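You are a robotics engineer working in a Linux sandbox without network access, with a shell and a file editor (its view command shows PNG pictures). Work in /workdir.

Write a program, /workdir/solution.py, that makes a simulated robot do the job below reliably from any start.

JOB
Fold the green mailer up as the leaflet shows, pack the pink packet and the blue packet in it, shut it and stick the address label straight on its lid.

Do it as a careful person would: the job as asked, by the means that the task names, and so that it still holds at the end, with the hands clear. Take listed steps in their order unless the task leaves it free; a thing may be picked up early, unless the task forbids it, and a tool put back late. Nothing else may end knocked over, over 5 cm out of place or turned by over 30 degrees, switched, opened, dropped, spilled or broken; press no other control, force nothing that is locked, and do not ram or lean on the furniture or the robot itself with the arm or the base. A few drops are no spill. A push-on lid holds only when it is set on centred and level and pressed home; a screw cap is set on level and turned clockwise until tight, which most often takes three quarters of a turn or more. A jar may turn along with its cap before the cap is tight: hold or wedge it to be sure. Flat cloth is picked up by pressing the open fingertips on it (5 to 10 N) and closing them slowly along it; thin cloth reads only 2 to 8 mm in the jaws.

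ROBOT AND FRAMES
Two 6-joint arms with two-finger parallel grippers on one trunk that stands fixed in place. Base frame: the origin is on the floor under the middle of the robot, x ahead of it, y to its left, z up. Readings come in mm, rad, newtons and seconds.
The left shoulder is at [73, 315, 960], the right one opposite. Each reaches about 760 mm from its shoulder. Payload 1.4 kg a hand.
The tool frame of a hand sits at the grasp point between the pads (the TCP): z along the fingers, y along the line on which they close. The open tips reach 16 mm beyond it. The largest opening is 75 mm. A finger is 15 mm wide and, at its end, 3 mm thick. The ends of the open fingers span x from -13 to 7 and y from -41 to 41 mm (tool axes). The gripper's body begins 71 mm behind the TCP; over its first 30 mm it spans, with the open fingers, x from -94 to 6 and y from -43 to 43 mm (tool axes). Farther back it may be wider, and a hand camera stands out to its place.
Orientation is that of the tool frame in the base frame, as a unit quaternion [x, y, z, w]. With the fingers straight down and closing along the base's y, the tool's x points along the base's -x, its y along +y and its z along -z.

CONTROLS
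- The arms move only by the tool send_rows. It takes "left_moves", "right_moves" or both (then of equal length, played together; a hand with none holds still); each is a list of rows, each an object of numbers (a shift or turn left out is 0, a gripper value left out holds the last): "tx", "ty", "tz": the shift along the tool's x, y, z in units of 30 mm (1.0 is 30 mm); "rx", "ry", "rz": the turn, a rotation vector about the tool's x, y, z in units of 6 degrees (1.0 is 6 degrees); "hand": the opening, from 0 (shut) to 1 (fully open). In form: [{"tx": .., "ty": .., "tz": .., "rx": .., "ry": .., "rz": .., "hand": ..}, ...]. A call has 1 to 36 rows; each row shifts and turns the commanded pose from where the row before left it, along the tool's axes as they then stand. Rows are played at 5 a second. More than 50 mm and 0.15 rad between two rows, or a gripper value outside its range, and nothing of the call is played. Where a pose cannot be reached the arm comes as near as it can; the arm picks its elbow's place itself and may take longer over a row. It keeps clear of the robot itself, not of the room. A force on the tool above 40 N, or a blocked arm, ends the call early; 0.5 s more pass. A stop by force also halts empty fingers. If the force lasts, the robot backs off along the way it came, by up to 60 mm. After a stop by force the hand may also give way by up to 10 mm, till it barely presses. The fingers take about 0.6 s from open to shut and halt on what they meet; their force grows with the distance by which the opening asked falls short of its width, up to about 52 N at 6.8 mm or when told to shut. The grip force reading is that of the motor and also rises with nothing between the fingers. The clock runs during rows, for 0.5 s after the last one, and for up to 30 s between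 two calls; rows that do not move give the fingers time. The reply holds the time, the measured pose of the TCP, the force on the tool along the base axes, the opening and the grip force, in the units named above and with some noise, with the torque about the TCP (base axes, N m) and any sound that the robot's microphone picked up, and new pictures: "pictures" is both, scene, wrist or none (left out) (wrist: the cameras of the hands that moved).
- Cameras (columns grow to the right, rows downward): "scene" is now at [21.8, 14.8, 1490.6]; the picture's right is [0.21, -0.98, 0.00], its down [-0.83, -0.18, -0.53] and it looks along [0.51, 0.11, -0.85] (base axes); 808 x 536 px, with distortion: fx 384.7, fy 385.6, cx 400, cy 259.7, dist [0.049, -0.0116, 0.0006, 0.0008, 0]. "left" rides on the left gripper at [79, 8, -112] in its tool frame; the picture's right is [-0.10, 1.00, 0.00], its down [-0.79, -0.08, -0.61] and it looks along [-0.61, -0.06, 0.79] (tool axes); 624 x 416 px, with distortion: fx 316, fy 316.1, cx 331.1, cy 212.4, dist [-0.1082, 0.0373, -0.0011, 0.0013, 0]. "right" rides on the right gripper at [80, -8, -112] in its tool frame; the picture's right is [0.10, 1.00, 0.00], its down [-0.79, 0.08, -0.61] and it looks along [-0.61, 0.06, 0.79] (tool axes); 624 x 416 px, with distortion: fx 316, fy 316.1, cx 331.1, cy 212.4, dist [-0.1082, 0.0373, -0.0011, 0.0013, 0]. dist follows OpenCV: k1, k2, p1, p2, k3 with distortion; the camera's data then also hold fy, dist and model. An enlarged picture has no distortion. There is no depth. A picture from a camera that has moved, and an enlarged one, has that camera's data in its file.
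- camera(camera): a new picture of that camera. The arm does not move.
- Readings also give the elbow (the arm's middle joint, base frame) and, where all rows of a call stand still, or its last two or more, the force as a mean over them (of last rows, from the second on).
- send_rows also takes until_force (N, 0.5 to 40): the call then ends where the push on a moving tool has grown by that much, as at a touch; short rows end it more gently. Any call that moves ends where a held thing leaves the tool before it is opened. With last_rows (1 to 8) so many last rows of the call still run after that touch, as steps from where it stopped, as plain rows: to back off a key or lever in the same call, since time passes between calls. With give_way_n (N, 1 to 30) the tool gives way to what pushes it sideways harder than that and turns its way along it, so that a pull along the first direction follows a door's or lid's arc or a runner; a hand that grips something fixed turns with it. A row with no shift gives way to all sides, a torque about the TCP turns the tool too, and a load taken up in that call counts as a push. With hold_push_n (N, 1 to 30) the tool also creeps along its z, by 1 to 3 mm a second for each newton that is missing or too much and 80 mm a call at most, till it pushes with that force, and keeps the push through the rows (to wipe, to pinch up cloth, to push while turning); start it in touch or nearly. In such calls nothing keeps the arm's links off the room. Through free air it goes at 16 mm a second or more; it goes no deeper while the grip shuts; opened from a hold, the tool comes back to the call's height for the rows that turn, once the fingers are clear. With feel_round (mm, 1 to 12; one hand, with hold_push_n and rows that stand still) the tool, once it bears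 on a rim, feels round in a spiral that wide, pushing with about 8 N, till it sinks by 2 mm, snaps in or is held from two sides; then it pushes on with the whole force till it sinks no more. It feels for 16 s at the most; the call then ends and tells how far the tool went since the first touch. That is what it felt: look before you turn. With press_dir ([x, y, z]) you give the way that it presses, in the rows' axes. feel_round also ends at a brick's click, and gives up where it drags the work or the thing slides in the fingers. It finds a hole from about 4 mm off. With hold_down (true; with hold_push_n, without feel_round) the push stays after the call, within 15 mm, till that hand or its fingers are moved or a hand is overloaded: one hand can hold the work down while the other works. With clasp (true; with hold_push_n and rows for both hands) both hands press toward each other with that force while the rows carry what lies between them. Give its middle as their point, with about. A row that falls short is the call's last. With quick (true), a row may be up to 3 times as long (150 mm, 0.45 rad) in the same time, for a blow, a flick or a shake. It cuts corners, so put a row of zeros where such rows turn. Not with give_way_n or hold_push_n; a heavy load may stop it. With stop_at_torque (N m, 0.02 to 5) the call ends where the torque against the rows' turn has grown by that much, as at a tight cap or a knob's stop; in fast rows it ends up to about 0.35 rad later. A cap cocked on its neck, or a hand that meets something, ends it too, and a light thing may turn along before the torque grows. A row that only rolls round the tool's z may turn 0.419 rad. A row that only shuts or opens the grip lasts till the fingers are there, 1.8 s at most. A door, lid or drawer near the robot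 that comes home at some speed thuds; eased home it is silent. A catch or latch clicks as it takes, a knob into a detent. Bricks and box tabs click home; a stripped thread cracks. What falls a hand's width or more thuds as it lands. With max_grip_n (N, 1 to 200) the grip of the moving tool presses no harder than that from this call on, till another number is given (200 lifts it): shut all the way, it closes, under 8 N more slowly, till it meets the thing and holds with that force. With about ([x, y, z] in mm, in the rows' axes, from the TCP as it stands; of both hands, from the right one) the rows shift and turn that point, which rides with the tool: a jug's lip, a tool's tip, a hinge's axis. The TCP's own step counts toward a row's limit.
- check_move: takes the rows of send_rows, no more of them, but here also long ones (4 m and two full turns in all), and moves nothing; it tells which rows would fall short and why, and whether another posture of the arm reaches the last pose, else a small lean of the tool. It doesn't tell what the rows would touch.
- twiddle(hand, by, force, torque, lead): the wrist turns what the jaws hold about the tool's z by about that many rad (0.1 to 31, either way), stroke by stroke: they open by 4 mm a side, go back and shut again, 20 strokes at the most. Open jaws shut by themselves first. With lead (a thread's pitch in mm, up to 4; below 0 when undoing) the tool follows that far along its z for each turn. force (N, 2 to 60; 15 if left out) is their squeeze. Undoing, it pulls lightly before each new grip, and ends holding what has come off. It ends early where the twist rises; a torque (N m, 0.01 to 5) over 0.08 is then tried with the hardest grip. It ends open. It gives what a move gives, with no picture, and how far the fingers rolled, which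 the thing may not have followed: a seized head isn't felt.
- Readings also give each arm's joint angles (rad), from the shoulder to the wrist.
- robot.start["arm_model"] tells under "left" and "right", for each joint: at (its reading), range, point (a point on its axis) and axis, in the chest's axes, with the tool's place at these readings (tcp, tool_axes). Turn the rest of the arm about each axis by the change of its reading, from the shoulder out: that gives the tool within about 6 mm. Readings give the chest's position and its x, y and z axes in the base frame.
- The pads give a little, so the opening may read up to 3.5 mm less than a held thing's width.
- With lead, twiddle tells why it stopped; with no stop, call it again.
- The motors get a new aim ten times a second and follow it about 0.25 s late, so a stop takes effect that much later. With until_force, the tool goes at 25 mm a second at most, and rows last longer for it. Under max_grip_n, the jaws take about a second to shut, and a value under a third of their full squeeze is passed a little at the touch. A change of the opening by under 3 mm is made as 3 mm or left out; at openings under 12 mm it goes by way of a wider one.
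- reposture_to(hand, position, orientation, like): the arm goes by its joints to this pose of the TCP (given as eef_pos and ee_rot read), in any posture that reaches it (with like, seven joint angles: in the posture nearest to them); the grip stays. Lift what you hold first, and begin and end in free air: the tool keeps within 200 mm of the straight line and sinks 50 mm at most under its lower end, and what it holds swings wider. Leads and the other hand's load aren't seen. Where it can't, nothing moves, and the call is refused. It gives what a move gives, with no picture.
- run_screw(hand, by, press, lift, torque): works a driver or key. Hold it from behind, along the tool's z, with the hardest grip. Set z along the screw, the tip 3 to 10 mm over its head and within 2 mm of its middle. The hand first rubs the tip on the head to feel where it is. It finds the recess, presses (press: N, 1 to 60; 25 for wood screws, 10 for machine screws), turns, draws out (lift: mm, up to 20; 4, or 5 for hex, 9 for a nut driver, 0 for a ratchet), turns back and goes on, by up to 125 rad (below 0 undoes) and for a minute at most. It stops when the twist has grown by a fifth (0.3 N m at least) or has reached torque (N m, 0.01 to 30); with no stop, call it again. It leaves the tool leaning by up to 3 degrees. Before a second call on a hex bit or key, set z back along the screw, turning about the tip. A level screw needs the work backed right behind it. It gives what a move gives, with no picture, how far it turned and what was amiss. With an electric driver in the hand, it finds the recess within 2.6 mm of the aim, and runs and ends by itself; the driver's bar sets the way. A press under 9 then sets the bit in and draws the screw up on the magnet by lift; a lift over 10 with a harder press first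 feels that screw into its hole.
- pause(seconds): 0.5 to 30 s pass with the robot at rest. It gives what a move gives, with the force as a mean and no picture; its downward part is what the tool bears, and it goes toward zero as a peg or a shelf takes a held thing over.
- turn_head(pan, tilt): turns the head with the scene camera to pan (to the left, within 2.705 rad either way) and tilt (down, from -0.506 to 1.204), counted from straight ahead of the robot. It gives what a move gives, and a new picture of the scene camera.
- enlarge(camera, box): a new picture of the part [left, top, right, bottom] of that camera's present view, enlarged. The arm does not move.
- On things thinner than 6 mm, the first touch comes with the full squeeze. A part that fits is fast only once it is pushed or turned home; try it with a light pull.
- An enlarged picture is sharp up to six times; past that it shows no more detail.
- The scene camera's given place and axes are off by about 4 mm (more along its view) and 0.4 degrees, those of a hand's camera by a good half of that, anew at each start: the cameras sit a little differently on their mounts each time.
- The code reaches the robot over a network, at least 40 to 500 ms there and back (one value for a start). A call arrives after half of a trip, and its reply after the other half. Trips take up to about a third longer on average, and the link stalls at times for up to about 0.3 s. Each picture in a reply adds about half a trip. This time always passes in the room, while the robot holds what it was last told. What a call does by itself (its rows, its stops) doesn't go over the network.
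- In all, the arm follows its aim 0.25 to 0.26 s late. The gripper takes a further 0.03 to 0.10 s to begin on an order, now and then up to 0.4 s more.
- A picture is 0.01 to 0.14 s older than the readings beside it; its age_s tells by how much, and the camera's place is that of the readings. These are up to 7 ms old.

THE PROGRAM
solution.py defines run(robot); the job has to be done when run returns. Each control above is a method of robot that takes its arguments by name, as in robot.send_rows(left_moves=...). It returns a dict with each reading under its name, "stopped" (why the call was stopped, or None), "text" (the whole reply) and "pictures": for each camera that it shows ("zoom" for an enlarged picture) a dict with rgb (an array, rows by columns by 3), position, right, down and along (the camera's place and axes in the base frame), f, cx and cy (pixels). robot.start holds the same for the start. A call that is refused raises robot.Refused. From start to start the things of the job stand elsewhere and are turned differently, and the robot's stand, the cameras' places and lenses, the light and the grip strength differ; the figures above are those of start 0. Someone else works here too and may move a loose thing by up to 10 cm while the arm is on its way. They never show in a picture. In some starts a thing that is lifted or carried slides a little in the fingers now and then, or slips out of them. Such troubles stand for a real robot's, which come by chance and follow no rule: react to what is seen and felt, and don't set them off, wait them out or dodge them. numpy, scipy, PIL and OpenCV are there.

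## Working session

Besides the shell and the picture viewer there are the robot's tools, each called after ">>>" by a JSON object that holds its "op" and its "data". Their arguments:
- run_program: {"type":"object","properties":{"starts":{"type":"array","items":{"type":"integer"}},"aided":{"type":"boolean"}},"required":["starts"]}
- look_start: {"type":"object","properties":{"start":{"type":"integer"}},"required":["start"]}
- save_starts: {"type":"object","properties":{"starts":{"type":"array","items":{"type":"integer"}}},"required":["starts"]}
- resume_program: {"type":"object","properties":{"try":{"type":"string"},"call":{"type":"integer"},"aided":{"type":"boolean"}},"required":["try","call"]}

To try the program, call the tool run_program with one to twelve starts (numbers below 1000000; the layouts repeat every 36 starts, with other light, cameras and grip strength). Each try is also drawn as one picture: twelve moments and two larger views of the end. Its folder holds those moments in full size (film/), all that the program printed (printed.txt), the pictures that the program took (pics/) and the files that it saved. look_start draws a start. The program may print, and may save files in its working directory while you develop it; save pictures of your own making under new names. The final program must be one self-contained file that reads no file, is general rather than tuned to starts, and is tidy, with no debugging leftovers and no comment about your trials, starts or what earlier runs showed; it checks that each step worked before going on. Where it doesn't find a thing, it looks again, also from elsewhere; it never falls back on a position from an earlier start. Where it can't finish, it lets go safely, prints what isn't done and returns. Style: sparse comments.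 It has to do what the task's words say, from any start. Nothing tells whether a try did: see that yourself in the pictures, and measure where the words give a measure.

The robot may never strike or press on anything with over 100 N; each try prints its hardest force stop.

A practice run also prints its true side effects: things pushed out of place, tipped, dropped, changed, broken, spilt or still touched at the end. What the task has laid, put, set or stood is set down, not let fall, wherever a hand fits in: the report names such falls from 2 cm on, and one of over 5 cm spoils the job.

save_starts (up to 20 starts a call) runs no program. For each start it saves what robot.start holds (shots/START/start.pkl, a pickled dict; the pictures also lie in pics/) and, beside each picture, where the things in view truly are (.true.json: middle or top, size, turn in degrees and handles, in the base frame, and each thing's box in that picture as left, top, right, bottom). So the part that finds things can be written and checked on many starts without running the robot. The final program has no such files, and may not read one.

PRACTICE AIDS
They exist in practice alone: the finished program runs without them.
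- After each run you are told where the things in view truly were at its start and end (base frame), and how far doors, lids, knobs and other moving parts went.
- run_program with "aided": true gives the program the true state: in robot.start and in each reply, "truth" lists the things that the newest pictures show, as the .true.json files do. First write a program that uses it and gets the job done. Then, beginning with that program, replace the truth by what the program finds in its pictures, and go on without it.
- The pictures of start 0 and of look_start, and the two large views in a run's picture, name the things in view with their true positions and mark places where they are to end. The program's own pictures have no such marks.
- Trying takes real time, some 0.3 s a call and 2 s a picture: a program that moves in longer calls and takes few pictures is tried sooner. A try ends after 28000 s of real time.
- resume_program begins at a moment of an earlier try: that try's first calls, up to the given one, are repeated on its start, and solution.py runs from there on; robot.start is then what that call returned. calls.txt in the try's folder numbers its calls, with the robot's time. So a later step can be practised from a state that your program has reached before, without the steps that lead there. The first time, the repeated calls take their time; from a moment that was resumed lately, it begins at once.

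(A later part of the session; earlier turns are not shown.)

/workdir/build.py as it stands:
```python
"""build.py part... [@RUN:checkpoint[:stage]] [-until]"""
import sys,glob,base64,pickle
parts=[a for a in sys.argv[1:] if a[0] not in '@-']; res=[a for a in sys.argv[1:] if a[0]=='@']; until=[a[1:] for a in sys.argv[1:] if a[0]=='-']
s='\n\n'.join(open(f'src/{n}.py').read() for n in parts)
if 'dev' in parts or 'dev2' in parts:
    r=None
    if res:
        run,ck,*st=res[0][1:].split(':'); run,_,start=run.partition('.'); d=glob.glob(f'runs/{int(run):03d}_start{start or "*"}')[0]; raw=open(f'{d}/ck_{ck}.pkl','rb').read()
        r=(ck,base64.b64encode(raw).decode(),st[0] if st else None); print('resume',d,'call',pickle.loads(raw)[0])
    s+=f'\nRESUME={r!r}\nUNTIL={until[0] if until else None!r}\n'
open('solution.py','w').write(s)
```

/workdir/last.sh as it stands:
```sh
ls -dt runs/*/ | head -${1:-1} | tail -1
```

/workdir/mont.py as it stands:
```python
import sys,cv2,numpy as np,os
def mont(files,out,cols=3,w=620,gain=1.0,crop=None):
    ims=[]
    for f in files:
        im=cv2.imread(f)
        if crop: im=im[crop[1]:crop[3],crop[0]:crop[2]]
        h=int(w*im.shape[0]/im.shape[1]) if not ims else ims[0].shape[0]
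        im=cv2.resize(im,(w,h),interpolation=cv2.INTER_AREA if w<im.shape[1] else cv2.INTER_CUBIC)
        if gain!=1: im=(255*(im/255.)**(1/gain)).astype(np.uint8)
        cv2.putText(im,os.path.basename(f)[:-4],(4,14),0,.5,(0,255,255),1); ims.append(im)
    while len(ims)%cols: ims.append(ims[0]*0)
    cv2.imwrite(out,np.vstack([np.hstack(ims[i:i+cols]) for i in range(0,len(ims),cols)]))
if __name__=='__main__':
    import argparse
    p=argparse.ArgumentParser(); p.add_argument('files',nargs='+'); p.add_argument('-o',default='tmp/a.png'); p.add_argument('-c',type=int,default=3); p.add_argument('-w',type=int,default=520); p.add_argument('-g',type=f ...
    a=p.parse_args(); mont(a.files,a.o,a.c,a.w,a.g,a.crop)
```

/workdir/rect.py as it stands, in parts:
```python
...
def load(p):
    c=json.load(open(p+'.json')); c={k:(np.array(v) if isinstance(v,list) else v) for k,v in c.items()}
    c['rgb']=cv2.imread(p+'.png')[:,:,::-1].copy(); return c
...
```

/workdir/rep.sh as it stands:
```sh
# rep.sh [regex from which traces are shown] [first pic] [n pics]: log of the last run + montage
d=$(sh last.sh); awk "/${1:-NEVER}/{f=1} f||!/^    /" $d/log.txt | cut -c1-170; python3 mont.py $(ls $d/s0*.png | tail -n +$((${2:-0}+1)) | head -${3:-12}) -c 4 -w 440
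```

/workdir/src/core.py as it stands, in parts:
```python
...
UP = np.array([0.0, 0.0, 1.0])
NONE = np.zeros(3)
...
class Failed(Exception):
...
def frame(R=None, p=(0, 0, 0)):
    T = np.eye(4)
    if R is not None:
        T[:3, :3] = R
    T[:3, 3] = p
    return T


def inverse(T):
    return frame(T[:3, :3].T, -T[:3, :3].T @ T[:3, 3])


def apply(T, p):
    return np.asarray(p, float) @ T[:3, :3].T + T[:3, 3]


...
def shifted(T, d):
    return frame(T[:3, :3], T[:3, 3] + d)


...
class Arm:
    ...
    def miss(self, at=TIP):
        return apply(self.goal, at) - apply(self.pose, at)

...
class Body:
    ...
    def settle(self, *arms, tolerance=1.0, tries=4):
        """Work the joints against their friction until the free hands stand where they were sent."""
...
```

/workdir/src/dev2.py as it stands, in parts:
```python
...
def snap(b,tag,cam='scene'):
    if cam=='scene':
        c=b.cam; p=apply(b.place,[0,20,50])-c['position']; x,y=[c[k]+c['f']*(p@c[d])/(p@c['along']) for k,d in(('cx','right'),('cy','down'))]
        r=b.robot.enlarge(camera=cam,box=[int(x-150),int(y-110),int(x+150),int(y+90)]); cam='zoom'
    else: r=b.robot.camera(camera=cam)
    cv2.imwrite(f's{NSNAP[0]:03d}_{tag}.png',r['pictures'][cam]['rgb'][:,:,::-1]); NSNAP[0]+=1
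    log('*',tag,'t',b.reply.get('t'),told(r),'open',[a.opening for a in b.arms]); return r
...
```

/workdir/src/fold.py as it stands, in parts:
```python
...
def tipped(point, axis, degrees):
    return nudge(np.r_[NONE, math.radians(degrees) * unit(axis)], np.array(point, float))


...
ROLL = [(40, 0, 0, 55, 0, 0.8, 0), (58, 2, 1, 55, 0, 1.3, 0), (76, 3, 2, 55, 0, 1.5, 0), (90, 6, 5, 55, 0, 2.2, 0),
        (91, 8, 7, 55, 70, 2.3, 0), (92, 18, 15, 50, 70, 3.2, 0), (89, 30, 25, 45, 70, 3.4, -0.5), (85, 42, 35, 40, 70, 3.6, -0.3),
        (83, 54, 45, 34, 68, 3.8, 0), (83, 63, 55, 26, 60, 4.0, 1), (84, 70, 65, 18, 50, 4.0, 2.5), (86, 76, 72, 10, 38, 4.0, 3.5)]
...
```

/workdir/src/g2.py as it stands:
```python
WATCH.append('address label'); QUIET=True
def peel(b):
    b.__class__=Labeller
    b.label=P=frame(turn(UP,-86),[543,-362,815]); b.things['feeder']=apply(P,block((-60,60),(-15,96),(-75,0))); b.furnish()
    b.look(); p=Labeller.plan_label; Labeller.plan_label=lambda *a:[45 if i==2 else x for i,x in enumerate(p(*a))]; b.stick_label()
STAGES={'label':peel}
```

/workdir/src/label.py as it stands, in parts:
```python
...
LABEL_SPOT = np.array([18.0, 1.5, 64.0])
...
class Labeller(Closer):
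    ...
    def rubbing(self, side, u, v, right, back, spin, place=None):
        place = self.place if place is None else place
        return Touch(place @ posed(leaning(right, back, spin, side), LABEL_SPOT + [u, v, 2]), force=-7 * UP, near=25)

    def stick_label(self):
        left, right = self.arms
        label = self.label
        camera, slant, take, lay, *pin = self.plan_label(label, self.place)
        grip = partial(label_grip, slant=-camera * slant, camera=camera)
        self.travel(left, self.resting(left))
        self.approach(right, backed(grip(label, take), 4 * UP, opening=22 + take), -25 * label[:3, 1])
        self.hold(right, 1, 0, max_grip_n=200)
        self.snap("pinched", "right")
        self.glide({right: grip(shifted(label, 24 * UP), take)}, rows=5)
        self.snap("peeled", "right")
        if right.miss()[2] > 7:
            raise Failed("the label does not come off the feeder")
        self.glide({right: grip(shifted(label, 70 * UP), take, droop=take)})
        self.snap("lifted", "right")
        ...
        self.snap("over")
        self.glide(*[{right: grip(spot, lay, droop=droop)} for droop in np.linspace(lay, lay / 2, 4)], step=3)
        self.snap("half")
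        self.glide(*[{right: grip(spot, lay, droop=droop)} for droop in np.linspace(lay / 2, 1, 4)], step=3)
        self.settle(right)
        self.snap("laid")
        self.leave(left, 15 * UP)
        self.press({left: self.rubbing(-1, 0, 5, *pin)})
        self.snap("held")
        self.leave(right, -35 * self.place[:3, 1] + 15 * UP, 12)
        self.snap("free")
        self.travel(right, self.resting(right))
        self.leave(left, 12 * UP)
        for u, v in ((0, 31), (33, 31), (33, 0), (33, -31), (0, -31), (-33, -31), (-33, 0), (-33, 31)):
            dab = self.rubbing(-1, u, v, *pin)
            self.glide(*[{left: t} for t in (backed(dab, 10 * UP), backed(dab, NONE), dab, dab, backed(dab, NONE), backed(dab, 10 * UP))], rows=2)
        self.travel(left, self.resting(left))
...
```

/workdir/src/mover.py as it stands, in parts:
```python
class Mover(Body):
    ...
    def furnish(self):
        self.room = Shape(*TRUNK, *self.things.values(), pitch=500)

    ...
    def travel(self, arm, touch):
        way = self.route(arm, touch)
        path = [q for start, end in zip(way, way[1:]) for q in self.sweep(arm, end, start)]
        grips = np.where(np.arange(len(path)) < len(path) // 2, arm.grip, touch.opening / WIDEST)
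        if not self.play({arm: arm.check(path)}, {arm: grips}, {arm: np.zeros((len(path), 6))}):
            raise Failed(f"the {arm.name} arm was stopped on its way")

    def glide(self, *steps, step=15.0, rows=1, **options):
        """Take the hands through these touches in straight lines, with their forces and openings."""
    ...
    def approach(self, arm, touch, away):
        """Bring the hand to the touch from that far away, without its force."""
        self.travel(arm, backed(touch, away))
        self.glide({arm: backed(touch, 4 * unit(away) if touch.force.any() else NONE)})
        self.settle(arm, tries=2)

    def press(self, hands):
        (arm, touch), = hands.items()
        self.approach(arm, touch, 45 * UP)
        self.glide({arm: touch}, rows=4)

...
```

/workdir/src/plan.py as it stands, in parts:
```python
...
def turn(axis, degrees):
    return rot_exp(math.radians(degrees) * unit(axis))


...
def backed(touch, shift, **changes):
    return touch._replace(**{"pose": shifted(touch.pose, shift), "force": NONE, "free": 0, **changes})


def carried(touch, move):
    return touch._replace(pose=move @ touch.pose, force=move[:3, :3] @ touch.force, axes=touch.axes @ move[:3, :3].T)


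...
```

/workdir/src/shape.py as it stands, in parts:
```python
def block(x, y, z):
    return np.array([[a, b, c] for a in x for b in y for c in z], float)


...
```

```bash
cd /workdir && for s in 25 61 97 133 169 205; do echo "## $s"; cat runs/072_start$s/log.txt | cut -c1-130; done
```

```text
## 25
in miss [ 0.3 -0.2  0.6] exert [-0.5  0.   0.3] read [ 1.4 -1.8 -1.4] open 52.1
shut miss [ 1.6 -2.5  0.2] exert [-0.1 -0.1 -0.5] read [ 0.4 -0.9 -0.7] open 0.3
* shut t 14.2 addre [543, -362, 825] -86 tilt 0 z [814.0, 835.0] open [0.0, 0.3]
r5 miss [ 1.8 -1.7  0.9] exert [ 2.1 -0.2 -1.4] read [ 1.5 -2.6  0.3] open 0.3
r10 miss [ 1.3 -1.4  1. ] exert [ 2.6 -0.2 -1.9] read [ 1.7 -1.7 -0.5] open 0.3
* r10 t 16.6 addre [543, -361, 827] -86 tilt 0 z [814.0, 841.0] open [0.0, 0.3]
r15 miss [ 1.4 -1.2  0.9] exert [ 1.9 -0.3 -1.2] read [ 2.3 -1.8 -2.2] open 0.3
r20 miss [ 1.1 -0.7  1.6] exert [ 2.6 -0.3 -1.9] read [ 0.5 -2.  -0.4] open 0.3
r25 miss [1.6 0.1 1.5] exert [ 2.4 -0.3 -1.6] read [ 1.7  1.  -2.7] open 0.3
* r25 t 20.2 addre [543, -360, 831] -86 tilt 0 z [814.0, 848.0] open [0.0, 0.3]
after miss [1.6 0.1 1.5] exert [ 2.4 -0.3 -1.6] read [ 1.7  1.  -2.7] open 0.3
* after t 20.2 addre [543, -360, 831] -86 tilt 0 z [814.0, 848.0] open [0.0, 0.3]
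lift miss [ 1.9 -5.7  3.4] exert [-2.3 -1.1  2.1] read [ 0.   2.7 -1.4] open 0.3
* lift t 22.3 addre [543, -360, 833] -85 tilt 30 z [814.0, 853.0] open [0.0, 0.3]
== ck end call 18 t 22.3 real 39
## 61
in miss [ 0.2  1.2 -0.1] exert [ 0.6  0.3 -1. ] read [-1.7  0.2  0.3] open 52.1
shut miss [1.1 0.6 1.7] exert [ 0.6  0.2 -0.4] read [-2.3  0.1  1.1] open 0.2
* shut t 14.6 addre [543, -362, 825] -86 tilt 0 z [814.0, 836.0] open [0.0, 0.2]
f2 miss [0.8 0.6 0.8] exert [0.8 0.2 1.6] read [-2.4  0.6 -0.3] open 0.2
f4 miss [1.2 0.8 0.9] exert [1.2 0.3 3.5] read [-2.6 -0.2 -1.7] open 0.2
f6 miss [1.9 1.1 1.3] exert [1.9 0.4 5.2] read [-3.5  0.2 -2.6] open 0.2
f8 miss [ 1.8 -0.6  0.9] exert [1.4 0.1 7.8] read [-4.   1.4 -4.4] open 0.2
f10 miss [ 1.4 -0.5 -0. ] exert [1.6 0.  9.8] read [-3.8  0.1 -6.7] open 0.2
f12 miss [ 0.8 -0.5 -1.2] exert [ 1.5  0.  11.7] read [-4.9  2.2 -7.3] open 0.2
f14 miss [-5.2 -0.5 -9. ] exert [ 0.8  0.1 11.9] read [-1.9  0.2 -9.8] open 0.2
after miss [-5.2 -0.5 -9. ] exert [ 0.8  0.1 11.9] read [-1.9  0.2 -9.8] open 0.2
* after t 24.0 addre [550, -362, 832] -85 tilt 5 z [819.0, 845.0] open [0.0, 0.2]
lift miss [1.6 0.7 4.8] exert [-0.1  0.2 -0.2] read [ 1.8 -1.9 -2.4] open 0.2
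* lift t 26.1 addre [541, -363, 834] -86 tilt 18 z [815.0, 853.0] open [0.0, 0.2]
== ck end call 17 t 26.1 real 45
## 97
in miss [0.6 0.7 2.2] exert [0.4 0.6 0.2] read [-1.6  0.2  0.8] open 32.1
shut miss [0.9 0.6 1.5] exert [ 1.3  0.7 -0.2] read [-0.6  1.   0.1] open 0.0
* shut t 15.4 addre [543, -362, 820] -86 tilt 0 z [814.0, 826.0] open [0.0, 0.0]
f2 miss [0.9 0.6 0.9] exert [1.4 0.7 1.9] read [-0.5 -1.2 -2.5] open 0.0
f4 miss [ 0.7 -0.2  0.7] exert [0.9 0.5 4.2] read [ 0.6  0.4 -4.8] open 0.0
f6 miss [0.9 0.5 0.5] exert [1.4 0.7 6.1] read [-1.1 -0.8 -4.6] open 0.0
f8 miss [ 0.8 -0.6 -0. ] exert [1.  0.4 8.4] read [-2.1  0.5 -6.9] open 0.0
f10 miss [ 0.8 -0.8 -0.4] exert [ 1.1  0.4 10.5] read [-3.2 -0.9 -8.5] open 0.0
f12 miss [ 0.2 -0.4 -2. ] exert [ 0.8  0.5 12.3] read [ -1.3   1.  -12.5] open 0.0
f14 miss [-19.5   6.7 -66.6] exert [0.8 1.3 4.2] read [-0.1 -0.3 -1.7] open 0.0
after miss [-19.5   6.7 -66.6] exert [0.8 1.3 4.2] read [-0.1 -0.3 -1.7] open 0.0
* after t 22.5 addre [562, -373, 885] -81 tilt 36 z [851.0, 919.0] open [0.0, 0.0]
lift miss [ 3.4 -1.7  1.5] exert [ 1.8  0.7 -1.3] read [ 1.1 -1.5 -1.3] open 0.0
* lift t 24.0 addre [539, -359, 830] -84 tilt 18 z [815.0, 846.0] open [0.0, 0.0]
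== ck end call 18 t 24.0 real 37
## 133
in miss [1.9 0.3 1.7] exert [ 0.7  0.5 -0.3] read [ 0.7 -0.4 -1.2] open 32.1
shut miss [ 2.3 -0.3  1.7] exert [ 0.6  0.4 -0.2] read [ 2.1 -1.5  0.2] open 0.2
* shut t 17.1 addre [543, -362, 820] -86 tilt 0 z [814.0, 826.0] open [0.0, 0.2]
t10 miss [ 1.6 -0.1  0.1] exert [ 6.3  0.1 -1.6] read [ 1.2 -1.5 -2.5] open 0.4
t20 miss [ 2.1 -6.7 -3.7] exert [ 8.2 -1.  -3.1] read [-1.1 -2.3  0.8] open 1.1
t30 miss [  2.6 -13.1  -7.8] exert [10.8 -2.1 -4.4] read [-2.9  0.4  1.9] open 2.5
* t30 t 21.6 addre [541, -345, 827] -86 tilt 12 z [815.0, 840.0] open [0.0, 2.5]
t0 miss [2.2 0.6 1.7] exert [-1.4  0.5  0.6] read [-3.4  2.4  1.5] open 0.2
t-15 miss [ 1.9  2.4 -2.3] exert [-0.3  1.2 -0.9] read [-7.8  1.   1.5] open 0.6
t-30 miss [ 0.6 14.6 -9.5] exert [ 4.8  4.2 -3.3] read [-10.4  -0.6   5.1] open 1.3
* t-30 t 27.2 addre [545, -382, 828] -86 tilt 15 z [814.0, 841.0] open [0.0, 1.3]
t0 miss [ 1.3 -0.5  1.1] exert [ 3.8  0.2 -1.4] read [ 0.3 -3.2 -2.6] open 0.2
after miss [ 1.3 -0.5  1.1] exert [ 3.8  0.2 -1.4] read [ 0.3 -3.2 -2.6] open 0.2
* after t 29.9 addre [543, -362, 820] -86 tilt 0 z [814.0, 826.0] open [0.0, 0.2]
lift miss [ 4.1  0.6 18.8] exert [-2.3 -0.4  3.2] read [ 7.5 -0.1 -7.1] open 0.2
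* lift t 32.2 addre [541, -361, 821] -86 tilt 0 z [814.0, 828.0] open [0.0, 0.2]
== ck end call 20 t 32.2 real 51
## 169
in miss [ 1.4 -0.5  2.4] exert [0.9 0.1 2.1] read [ 0.6 -0.5 -2.8] open 20.0
shut miss [ 1.1 -0.4  1.2] exert [0.3 0.2 0.6] read [-0.8  0.1 -0.1] open 0.0
* shut t 16.6 addre [543, -362, 817] -86 tilt 0 z [814.0, 820.0] open [0.0, 0.0]
f2 miss [ 1.4 -0.6  2.1] exert [0.6 0.2 3.5] read [-2.3  2.  -0.2] open 0.0
f4 miss [ 1.3 -1.6  1.5] exert [ 0.5 -0.1  5.7] read [-2.   1.8 -2.8] open 0.0
f6 miss [ 1.6 -1.9  0.5] exert [ 0.3 -0.1  7.3] read [-1.6  0.1 -4.4] open 0.0
f8 miss [ 1.9 -2.2  0.6] exert [ 0.7 -0.2 10.2] read [-2.7  0.5 -7.2] open 0.0
f10 miss [ 1.9 -2.1  0.8] exert [ 0.8 -0.2 12.5] read [-2.4  0.8 -7.5] open 0.0
f12 miss [ 1.3 -1.7 -0.9] exert [ 0.2 -0.1 13.6] read [-0.8  1.4 -8.2] open 0.0
f14 miss [ 0.1 -0.7 -3.2] exert [-0.2  0.  15.5] read [ -0.2   0.7 -12.8] open 0.2
after miss [ 0.1 -0.7 -3.2] exert [-0.2  0.  15.5] read [ -0.2   0.7 -12.8] open 0.2
* after t 24.9 addre [545, -362, 820] -85 tilt 2 z [816.0, 824.0] open [0.0, 0.2]
lift miss [ 2.4 -1.2 19. ] exert [0.  0.1 5. ] read [ 3.5 -1.5 -7.9] open 0.2
* lift t 26.8 addre [542, -362, 818] -86 tilt 0 z [814.0, 822.0] open [0.0, 0.2]
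== ck end call 18 t 26.8 real 45
## 205
in miss [0.1 1.1 0.2] exert [ 1.1  0.6 -0.6] read [-1.4  1.7  1.5] open 52.1
shut miss [0.2 0.4 1.3] exert [ 0.6  0.4 -0. ] read [-1.7 -0.4  0.2] open 0.0
* shut t 14.4 addre [543, -362, 825] -86 tilt 0 z [814.0, 836.0] open [0.0, 0.0]
y5 miss [ 4.  -1.6  1.4] exert [ 1.  -0.   0.4] read [-4.6  4.4  3.6] open 0.3
y10 miss [ 7.5 -4.6  0.4] exert [ 2.1 -0.3 -0. ] read [-3.9  3.3  3.9] open 0.3
* y10 t 17.6 addre [543, -362, 825] -86 tilt 0 z [814.0, 837.0] open [0.0, 0.3]
y0 miss [ 0.9 -0.8 -0.3] exert [ 2.5  0.3 -2.2] read [ 1.2 -3.3 -2.8] open 0.3
y-5 miss [0.5 1.2 0.3] exert [ 1.5  0.3 -1.2] read [ 1.3 -1.1 -0.4] open 0.0
y-10 miss [-0.2  1.  -0.7] exert [ 2.1  0.2 -1.6] read [ 1.3 -0.9 -0.6] open 0.0
* y-10 t 22.1 addre [546, -363, 826] -97 tilt 3 z [815.0, 837.0] open [0.0, 0.0]
y0 miss [ 0.  -1.2 -1. ] exert [-1.2 -0.2  0.7] read [-2.7  1.4  1. ] open 0.0
after miss [ 0.  -1.2 -1. ] exert [-1.2 -0.2  0.7] read [-2.7  1.4  1. ] open 0.0
* after t 23.8 addre [544, -360, 827] -87 tilt 4 z [815.0, 838.0] open [0.0, 0.0]
lift miss [ 0.7 -1.7  1.4] exert [-1.8 -0.4  1.2] read [-0.2  0.4 -1.9] open 0.0
* lift t 26.1 addre [542, -360, 835] -87 tilt 19 z [815.0, 854.0] open [0.0, 0.0]
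== ck end call 18 t 26.1 real 46
```

```bash
cd /workdir
python3 - <<'E'
s=open('src/label.py').read()
a=s.index("        self.approach(right, backed(grip(label, take)"); b=s.index("        self.snap(\"held\")")
s=s[:a]+'''        taken = grip(label, take)
        self.approach(right, backed(taken, NONE, opening=14 + take), -25 * label[:3, 1])
        self.glide({right: taken}, rows=6, max_grip_n=200)
        self.snap("pinched", "right")
        rolled = carried(taken, label @ tipped([-camera * 17, 0, 0], [0, camera, 0], 16) @ inverse(label))
        self.glide({right: rolled}, rows=4)
        self.glide({right: backed(rolled, 55 * UP + 10 * camera * label[:3, 0])}, step=6)
        self.snap("peeled", "right")
        if right.miss()[2] > 7:
            raise Failed("the label does not come off the feeder")
        self.glide({right: grip(shifted(label, 70 * UP), take, droop=take)})
        self.snap("lifted", "right")
        spot = self.place @ frame(None, LABEL_SPOT)
        self.travel(right, grip(shifted(spot, 70 * UP), lay, droop=lay))
        self.glide({right: grip(shifted(spot, 45 * UP), lay, droop=lay)})
        self.settle(right)
        self.snap("over")
        self.glide({right: grip(shifted(spot, 15 * UP), lay, droop=lay)}, step=4)
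        self.snap("near")
        self.glide(*[{right: grip(spot, lay, droop=droop)} for droop in np.linspace(lay, lay / 2, 4)], step=3)
        self.snap("half")
        self.glide(*[{right: grip(spot, lay, droop=droop)} for droop in np.linspace(lay / 2, 1, 4)], step=3)
        self.settle(right)
        self.snap("laid")
        self.press({left: self.rubbing(-1, 0, 5, *pin)})
'''+s[b:]
open('src/label.py','w').write(s)
open('src/g2.py','w').write('''WATCH.append('address label'); QUIET=True
def peel(b):
    b.__class__=Labeller
    b.label=P=frame(turn(UP,-86),[543,-362,815]); b.things['feeder']=apply(P,block((-60,60),(-15,96),(-75,0))); b.furnish()
    b.look(); b.stick_label()
STAGES={'label':peel}
''')
E
python3 build.py core blank shape plan mover fold lid label dev2 cal25 g1 g2 @61:end:label && python3 dry.py | tail -3
```

```text
resume runs/061_start25 call 515
plan stick the label on [-1.   6.1 16.7 39.  35.5  1.8 77.6] {}
== end 81 s
```

>>> {"op": "resume_program", "data": {"try": "runs/061_start25", "call": 515, "aided": true}}

```text
start 25: the program ran to its end; ended at 941 s after 44 calls; force stops 0; side effects: none; picture: runs/073_start25/film.png
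truly, at the start (base frame, mm): green mailer middle [390.0, -9.0, 742.0], turned -90.0 degrees; pink packet middle [367.0, 291.0, 749.0], turned -114.0 degrees; green mailer inside top [394.0, -9.0, 743.0], turned -90.0 degrees; blue packet middle [596.0, 221.0, 749.0], turned 99.0 degrees; address label middle [543.0, -362.0, 815.0], turned -86.0 degrees; green mailer right front ear middle [301.0, -120.0, 742.0], turned to -0.0 degrees (shut 90.0, open 0.0); green mailer right outer wall middle [390.0, -129.0, 742.0], turned to 0.0 degrees (shut 90.0, open 0.0); green mailer right wall top middle [390.0, -163.0, 742.0], turned to -0.0 degrees (shut 90.0, open 0.0); green mailer right inner wall middle [390.0, -198.0, 742.0], turned to -0.0 degrees (shut 90.0, open 0.0); green mailer front wall middle [300.0, -9.0, 742.0], turned to -0.0 degrees (shut 90.0, open 0.0); green mailer left front ear middle [301.0, 102.0, 742.0], turned to 0.0 degrees (shut 90.0, open 0.0); green mailer right back ear middle [479.0, -120.0, 742.0], turned to -0.0 degrees (shut 90.0, open 0.0); green mailer left wall top middle [390.0, 146.0, 742.0], turned to -0.0 degrees (shut 90.0, open 0.0); green mailer left outer wall middle [390.0, 111.0, 742.0], turned to 0.0 degrees (shut 90.0, open 0.0); green mailer left inner wall middle [390.0, 181.0, 742.0], turned to -0.0 degrees (shut 90.0, open 0.0); green mailer back wall middle [481.0, -8.0, 742.0], turned to -0.1 degrees (shut 90.0, open 0.0)
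truly, at the end (base frame, mm): green mailer middle [383.0, 21.0, 741.0], turned -68.0 degrees; pink packet middle [367.0, 291.0, 749.0], turned -114.0 degrees; blue packet middle [595.0, 222.0, 749.0], turned 98.0 degrees; address label middle [393.0, 1.0, 804.0], turned -67.0 degrees; green mailer left wall top middle [351.0, 100.0, 805.0], turned to 89.5 degrees (shut 90.0, open 0.0); green mailer left back ear middle [381.0, 112.0, 771.0], turned to 89.5 degrees (shut 90.0, open 0.0); green mailer left outer wall middle [350.0, 104.0, 773.0], turned to 89.6 degrees (shut 90.0, open 0.0); green mailer left inner wall middle [352.0, 97.0, 774.0], turned to 89.8 degrees (shut 90.0, open 0.0); green mailer left lid wing middle [357.0, 88.0, 779.0], turned to 103.2 degrees (shut 90.0, open 0.0); green mailer left front ear middle [320.0, 88.0, 772.0], turned to 89.5 degrees (shut 90.0, open 0.0); label feeder middle [580.0, -359.0, 777.0], turned -86.0 degrees; green mailer right wall top middle [415.0, -58.0, 804.0], turned to 92.7 degrees (shut 90.0, open 0.0); green mailer right outer wall middle [416.0, -61.0, 773.0], turned to 89.6 degrees (shut 90.0, open 0.0); green mailer right inner wall middle [413.0, -54.0, 773.0], turned to 86.6 degrees (shut 90.0, open 0.0); green mailer right lid wing middle [412.0, -48.0, 779.0], turned to 93.4 degrees (shut 90.0, open 0.0); green mailer lid middle [383.0, 22.0, 802.0], turned to 91.4 degrees (shut 90.0, open 0.0)
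truly, parts that move: green mailer right front ear turns from 90 (shut) to 0 (open) degrees: -0 at the start, -0 to -0 on the way, -0 at the end; green mailer right outer wall turns from 90 (shut) to 0 (open) degrees: 0 at the start, 0 to 89.6 on the way, 89.6 at the end; green mailer right wall top turns from 90 (shut) to 0 (open) degrees: -0 at the start, -0 to 92.7 on the way, 92.7 at the end; green mailer right inner wall turns from 90 (shut) to 0 (open) degrees: -0 at the start, -0 to 86.6 on the way, 86.6 at the end; green mailer front wall turns from 90 (shut) to 0 (open) degrees: -0 at the start, -0 to 89.4 on the way, 89.4 at the end; green mailer left front ear turns from 90 (shut) to 0 (open) degrees: 0 at the start, 0 to 89.5 on the way, 89.5 at the end; green mailer right back ear turns from 90 (shut) to 0 (open) degrees: -0 at the start, -0 to -0 on the way, -0 at the end; green mailer left wall top turns from 90 (shut) to 0 (open) degrees: -0 at the start, -0 to 89.5 on the way, 89.5 at the end
```

```bash
cd /workdir && sh rep.sh
```

```text
* look t 843.7 green [384, 23, 741] -68 tilt 0 addre [543, -362, 815] -86 tilt 0 z [814.0, 816.0] Lw=103 open [0.0, 56.0]
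plan stick the label on [-1.   6.1 16.7 39.  35.5  1.8 77.6] {}
* pinched t 874.6 green [384, 23, 741] -68 tilt 0 addre [543, -362, 820] -86 tilt 0 z [814.0, 825.0] Lw=103 open [0.0, 0.0]
* peeled t 878.9 green [384, 23, 741] -68 tilt 0 addre [537, -360, 853] -81 tilt 40 z [815.0, 891.0] open [0.0, 0.0]
* lifted t 880.4 green [384, 23, 741] -68 tilt 0 addre [539, -363, 890] -80 tilt 35 z [858.0, 921.0] open [0.0, 0.0]
* over t 886.6 green [384, 23, 741] -68 tilt 0 addre [397, 4, 872] -62 tilt 51 z [834.0, 911.0] Lw=103 open [0.0, 0.3]
* near t 889.1 green [384, 23, 741] -68 tilt 0 addre [397, 5, 843] -64 tilt 54 z [805.0, 881.0] Lw=103 open [0.0, 0.0]
* half t 892.7 green [384, 23, 741] -68 tilt 0 addre [398, 4, 824] -67 tilt 18 z [806.0, 843.0] Lw=103 open [0.0, 0.0]
* laid t 896.5 green [384, 23, 741] -68 tilt 0 addre [394, 4, 815] -68 tilt 1 z [804.0, 825.0] Lw=103 open [0.0, 0.0]
* held t 903.3 green [382, 22, 741] -68 tilt 0 addre [392, 3, 813] -67 tilt 2 z [802.0, 823.0] Lw=103 open [0.0, 0.3]
* free t 905.3 green [382, 22, 741] -68 tilt 0 addre [392, 2, 804] -67 tilt 2 z [802.0, 807.0] Lw=103 open [0.0, 12.3]
* done t 940.8 green [383, 21, 741] -68 tilt 0 addre [393, 1, 804] -67 tilt 2 z [802.0, 806.0] Lw=103 open [0.0, 0.0]
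== ck end call 559 t 940.8 real 147
```

View /workdir/tmp/a.png

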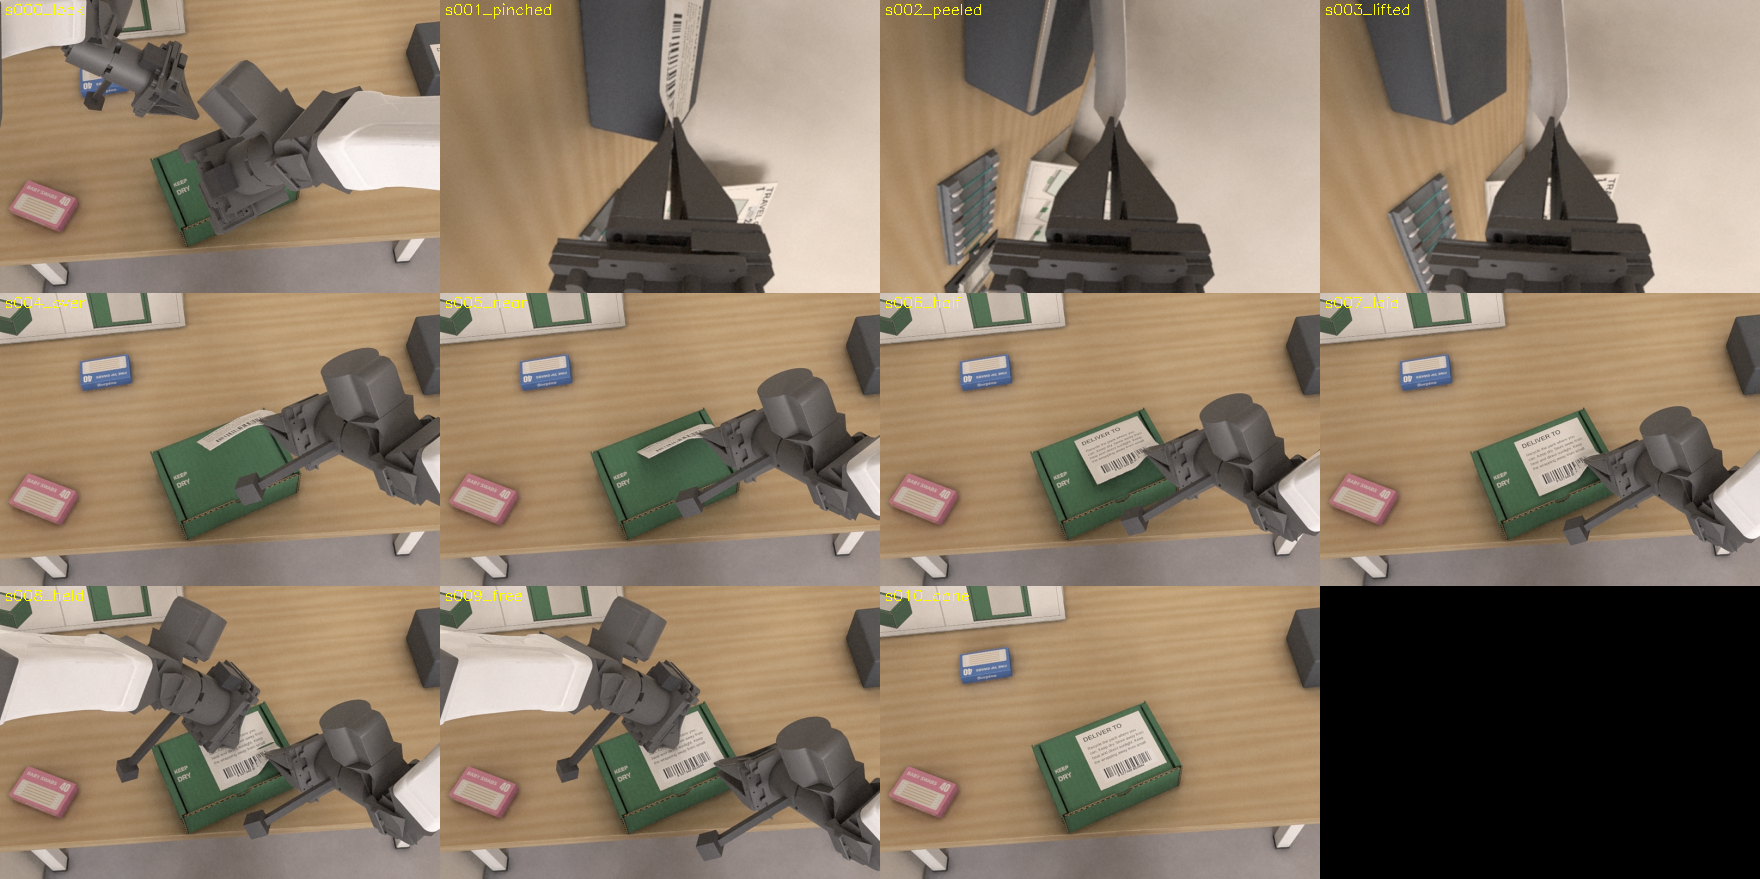

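```bash
cd /workdir && python3 mont.py $(for i in 0 3 4 5 6 9 10 13 17 20 27 31; do ls shots/$i/pics/*scene.png; done) -c 3 -w 620; cat calib0.py fit25.py gen_cal.py; python3 - <<'E'
import pickle
s=pickle.load(open('/workdir/shots/25/start.pkl','rb'))
print(s.keys()); 
for k,p in s['pictures'].items(): print(k,{a:(b if a!='rgb' else b.shape) for a,b in p.items()})
E
```

```text
import cv2,json,pickle,glob,numpy as np,sys
from rect import load,project
from scipy.spatial.transform import Rotation as Rot
from scipy.optimize import least_squares
np.set_printoptions(precision=2,suppress=True,linewidth=160)
half=[(10.5,-122.2),(85.4,-122.2),(85.4,-120.5),(115.3,-118.2),(139.5,-104.4),(139.5,-65.5),(136,-62.7),None,(140,-60.1),(152,-60.1),(152,-56.1),(219.1,-53),(219.1,-44),None,(219.1,-18),(219.1,18),None,(219.1,44),(219.1,53),(152,56.1),(152,60.1),(140,60.1),None,(136,62.9),(139.5,65.7),(139.5,104.2),(115.3,117.9),(92,119.6),None,(93.7,130.8),(104,138.4),(117,152.8),(130.7,173.5),(130.7,211.6),(77.3,229.6),(77.3,236.4),(72,236.4),(72,271.5),(70.2,279.8),(65.8,286.9),(59,291.8),(50.5,293.4),(0,293.4)]
segs=[(a,b) for a,b in zip(half,half[1:]) if a and b]
for v0 in(18.7,-43.3):
    q=[(79.3,v0),(79.3,v0+24.6),(84.1,v0+24.6),(84.1,v0)]
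    segs+=[(q[i],q[(i+1)%4]) for i in range(4)]
segs+=[((-b[0],b[1]),(-a[0],a[1])) for a,b in segs]
PT=[];NR=[];ID=[]
for i,(a,b) in enumerate(segs):
    a=np.array(a);b=np.array(b);L=np.linalg.norm(b-a);t=(b-a)/L;n=max(1,int(L/3))
    for k in range(n): PT.append(a+(b-a)*(k+.5)/n); NR.append([t[1],-t[0]]); ID.append(i)
PT=np.c_[np.array(PT),np.zeros(len(PT))];NR=np.c_[np.array(NR),np.zeros(len(NR))];ID=np.array(ID)
def green(rgb):
    f=cv2.GaussianBlur(rgb.astype(np.float32),(0,0),.6)
    return f[...,1]-np.maximum(f[...,0],f[...,2]),f
def moved(c,x,piv):
    R=Rot.from_rotvec(x[3:]).as_matrix(); d=dict(c)
    d['position']=piv+R@(c['position']-piv)+x[:3]
    for k in('right','down','along'): d[k]=R@c[k]
    return d
def ortho(c):
    A=np.array([c['right'],c['down'],c['along']]); U,_,V=np.linalg.svd(A); A=U@V
    c['right'],c['down'],c['along']=A; return c
def fingermask(c):
    m=np.zeros(c['rgb'].shape[:2],np.uint8)
    if m.shape[0]==416: cv2.fillPoly(m,[np.array([(315,155),(345,155),(375,215),(425,280),(440,325),(530,335),(530,416),(170,416),(175,305),(230,300),(245,255),(290,205)])],1)
    return m
def fit(c,W,piv,ranges=(45,30,20,12,8,5,3,3)):
    g,f=green(c['rgb']); m=fingermask(c); h,w=g.shape
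    P=PT@W[:3,:3].T+W[:3,3]; N=NR@W[:3,:3].T
    x=np.zeros(6)
    for rg in ranges:
        d=moved(c,x,piv); z=(P-d['position'])@d['along']
        p=project(d,P); T=np.cross([0,0,1],N); t=project(d,P+T)-p; t/=np.linalg.norm(t,axis=1)[:,None]; n=np.c_[t[:,1],-t[:,0]]
        n*=np.sign(np.sum(n*(project(d,P+N)-p),1))[:,None]
        rr=np.linalg.norm(P-d['position'],axis=1)/np.maximum(z,1e-3)
        ok=(z>20)&(rr<1.8)&(p[:,0]>3)&(p[:,0]<w-4)&(p[:,1]>3)&(p[:,1]<h-4)
        s=np.arange(-rg-2,rg+2.01,.5); q=(p[:,None]+n[:,None]*s[None,:,None]).astype(np.float32)
        G=cv2.remap(g,q[...,0],q[...,1],cv2.INTER_LINEAR,borderMode=cv2.BORDER_REPLICATE); M=cv2.remap(m,q[...,0],q[...,1],cv2.INTER_NEAREST)
        lev=np.median(g[g>8]); Gc=np.clip(G,0,lev)/lev
        D=Gc[:,:-4]-Gc[:,4:]; D[M[:,2:-2]>0]=0; sc=s[2:-2]
        k=np.argmax(D*(1-.3*np.abs(sc)/rg),1); i=np.arange(len(k)); ok&=D[i,k]>.4
        ww=np.where(np.abs(sc[None]-sc[k][:,None])<=1.5,np.maximum(D,0),0); off=(ww*sc).sum(1)/np.maximum(ww.sum(1),1e-6)
        tgt=(p+n*off[:,None])[ok]; nn=n[ok]; Pk=P[ok]
        fn=lambda x:np.r_[np.sum((project(moved(c,x,piv),Pk)-tgt)*nn,1),x[:3]/30,x[3:]/.2]
        s_=least_squares(fn,x,loss='cauchy',f_scale=max(.7,rg/5),x_scale=[1,1,1,.005,.005,.005]); x=s_.x
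    res=fn(x)[:-6]
    return x,res,np.where(ok)[0],s_.jac
def frame(x,y,yaw,z=743):
    W=np.eye(4);W[:3,:3]=Rot.from_euler('z',yaw,degrees=True).as_matrix();W[:3,3]=[x,y,z];return W
def pose(r,h):
    T=np.eye(4); T[:3,:3]=Rot.from_quat(r[h+'_ee_rot']).as_matrix(); T[:3,3]=r[h+'_eef_pos']; return T
if __name__=='__main__':
    d='runs/005_start25'; log=pickle.load(open(d+'/log.pkl','rb')); W=frame(390,-8.6,-90)
    c=ortho(load(d+'/pics/004_zoom')); x,res,ok,J=fit(c,W,W[:3,3],(15,8,5,3,3)); print('scene',x[:3],np.degrees(x[3:]),np.median(abs(res)))
    print([ (int(i),round(float(np.median(res[ID[ok]==i])),1)) for i in np.unique(ID[ok]) if abs(np.median(res[ID[ok]==i]))>.5])
    out=[]
    for f in sorted(glob.glob(d+'/pics/*.png')):
        n,h=f.split('/')[-1][:-4].split('_'); n=int(n)
        if h not in('left','right') or n==0: continue
        c=ortho(load(f[:-4])); k=[i for i,l in enumerate(log) if i and h in l['pictures'] and np.allclose(l['pictures'][h]['position'],c['position'])][0]; r=log[k-1]; T=pose(r,h)
        x,res,ok,J=fit(c,W,T[:3,3]); 
        print(n,h,x[:3],np.degrees(x[3:]),'tool',np.degrees(T[:3,:3].T@x[3:]),len(res),np.round(np.median(abs(res)),2),np.array(r[h+'_joint angles']))
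        out.append((h,r,x,J))
        im=c['rgb'][:,:,::-1].copy(); dd=moved(c,x,T[:3,3])
        for p in project(dd,(PT@W[:3,:3].T+W[:3,3])[ok]): cv2.circle(im,tuple(np.round(p).astype(int).tolist()),1,(0,0,255))
        cv2.imwrite(f'tmp/f{n:03d}.png',im)
    pickle.dump(out,open('tmp/cal.pkl','wb'))
exec(open('src/core.py').read())
import pickle
np.set_printoptions(precision=2,suppress=True,linewidth=160)
data=pickle.load(open('tmp/cal2.pkl','rb')); out={}
for h in('left','right'):
    a=Arm(h); D=[d for d in data[25] if d[0]==h]
    def res(p):
        a.offset=p[:6]; a.base=nudge(p[6:12],a.shoulder); a.mount=nudge(p[12:18],[79,0,-112]); o=[]
        for _,r,x,J,qc,qp,_,_ in D:
            q=np.array(r[h+'_joint angles'])[[0,1,3,4,5,6]]; T0=frame(Rotation.from_quat(r[h+'_ee_rot']).as_matrix(),r[h+'_eef_pos'])
            M=nudge(x,T0[:3,3])@T0; T=a.true_pose(q,np.sign(qc-qp)[0])@a.mount
            o+=[(T[:3,3]-M[:3,3])/.6,rot_log(T[:3,:3]@M[:3,:3].T)/.002]
        return np.concatenate(o+[p/np.r_[.02,.02,.02,.07,.07,.07,6,6,6,.02,.02,.02,2,2,2,.005,.005,.005]])
    s=least_squares(res,np.zeros(18),x_scale='jac'); p=s.x; e=res(p)[:-18].reshape(-1,6)
    print(h,e.std(0)*[.6,.6,.6,.115,.115,.115],np.degrees(p[:6]),p[6:9],np.degrees(p[9:12]),p[12:15],np.degrees(p[15:]))
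    out[h]=p.tolist()
    q=np.array([.4,.5,1.7,.3,1.1,-.7]); print(a.solve(a.true_pose(q))-q)
open('src/cal25.py','w').write(f'''CAL={out}
def preset(b):
    for a in b.arms:
        p=np.array(CAL[a.name]); a.offset=p[:6]; a.base=nudge(p[6:12],a.shoulder); a.mount=nudge(p[12:18],[79,0,-112])
''')
import numpy as np,pickle
from kin import *
from calib0 import PT,frame,project,fingermask
DOWN=np.diag([-1.,1,-1])
def P(p,yaw=0,pitch=0,roll=0):
    T=np.eye(4); T[:3,:3]=Rot.from_euler('ZYX',[yaw,-pitch,roll],degrees=True).as_matrix()@DOWN; T[:3,3]=p; return T
rng=np.random.default_rng(0); W=frame(390,-9,-90); Q=PT@W[:3,:3].T+W[:3,3]
m=fingermask({'rgb':np.zeros((416,624,3))})
out=[]
while len(out)<50:
    T=P([rng.uniform(230,560),rng.uniform(-120,260),rng.uniform(830,950)],rng.uniform(-150,70),rng.uniform(-25,45),rng.uniform(-45,45))
    q,e=ik('left',T)
    if e>.1 or (q<LO+.15).any() or (q>HI-.15).any() or abs(q[4]-1.57)>1.1: continue
    R=T[:3,:3]; c=dict(position=T[:3,3]+R@[79,8,-112],right=R@[-.1,1,0],down=R@[-.79,-.08,-.61],along=R@[-.61,-.06,.79],f=316,cx=331,cy=212)
    p=project(c,Q); ok=((Q-c['position'])@c['along']>0)&(p>5).all(1)&(p<[618,410]).all(1); ok[ok]=m[p[ok,1].astype(int),p[ok,0].astype(int)]==0
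    if ok.mean()<.5 or c['position'][2]<840: continue
    out.append(q)
out=np.array(out); order=[0]
while len(order)<len(out):
    d=np.linalg.norm((out-out[order[-1]])*[2,2,2,1,1,1],axis=1); d[order]=99; order.append(d.argmin())
print(np.round(out[order],3).tolist()); print(out.min(0),out.max(0))
open('tmp/calq.txt','w').write(str(np.round(out[order],3).tolist()))
dict_keys(['stopped', 'text', 't', 'left_eef_pos', 'left_ee_rot', 'left_wrist_force', 'left_ft_torque', 'left_opening', 'left_grip_force', 'left_joint angles', 'left_elbow', 'right_eef_pos', 'right_ee_rot', 'right_wrist_force', 'right_ft_torque', 'right_opening', 'right_grip_force', 'right_joint angles', 'right_elbow', 'chest position', 'chest axes', 'head pan, tilt', 'pictures', 'arm_model'])
scene {'position': array([  22.4,   -3.2, 1489.7]), 'right': array([-0.0467, -0.9989,  0.    ]), 'down': array([-0.8555,  0.04  , -0.5163]), 'along': array([ 0.5158, -0.0241, -0.8564]), 'f': 373.3, 'cx': 400.0, 'cy': 259.7, 'fy': 374.1, 'dist': array([ 0.049 , -0.0116,  0.0006,  0.0008,  0.    ]), 'model': 'radial', 'age_s': 0.025, 'rgb': (536, 808, 3)}
right {'position': array([ 230.2, -132.7, 1069.6]), 'right': array([-0.098 ,  0.9951,  0.0139]), 'down': array([0.7836, 0.0685, 0.6174]), 'along': array([ 0.6134,  0.0714, -0.7865]), 'f': 316.0, 'cx': 331.1, 'cy': 212.4, 'fy': 316.1, 'dist': array([-0.1082,  0.0373, -0.0011,  0.0013,  0.    ]), 'model': 'radial', 'age_s': 0.029, 'rgb': (416, 624, 3)}
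left {'position': array([ 220. ,  156.5, 1119.6]), 'right': array([ 0.0985,  0.9951, -0.0031]), 'down': array([ 0.7886, -0.0761,  0.6102]), 'along': array([ 0.6069, -0.0625, -0.7922]), 'f': 316.0, 'cx': 331.1, 'cy': 212.4, 'fy': 316.1, 'dist': array([-0.1082,  0.0373, -0.0011,  0.0013,  0.    ]), 'model': 'radial', 'age_s': 0.043, 'rgb': (416, 624, 3)}
```

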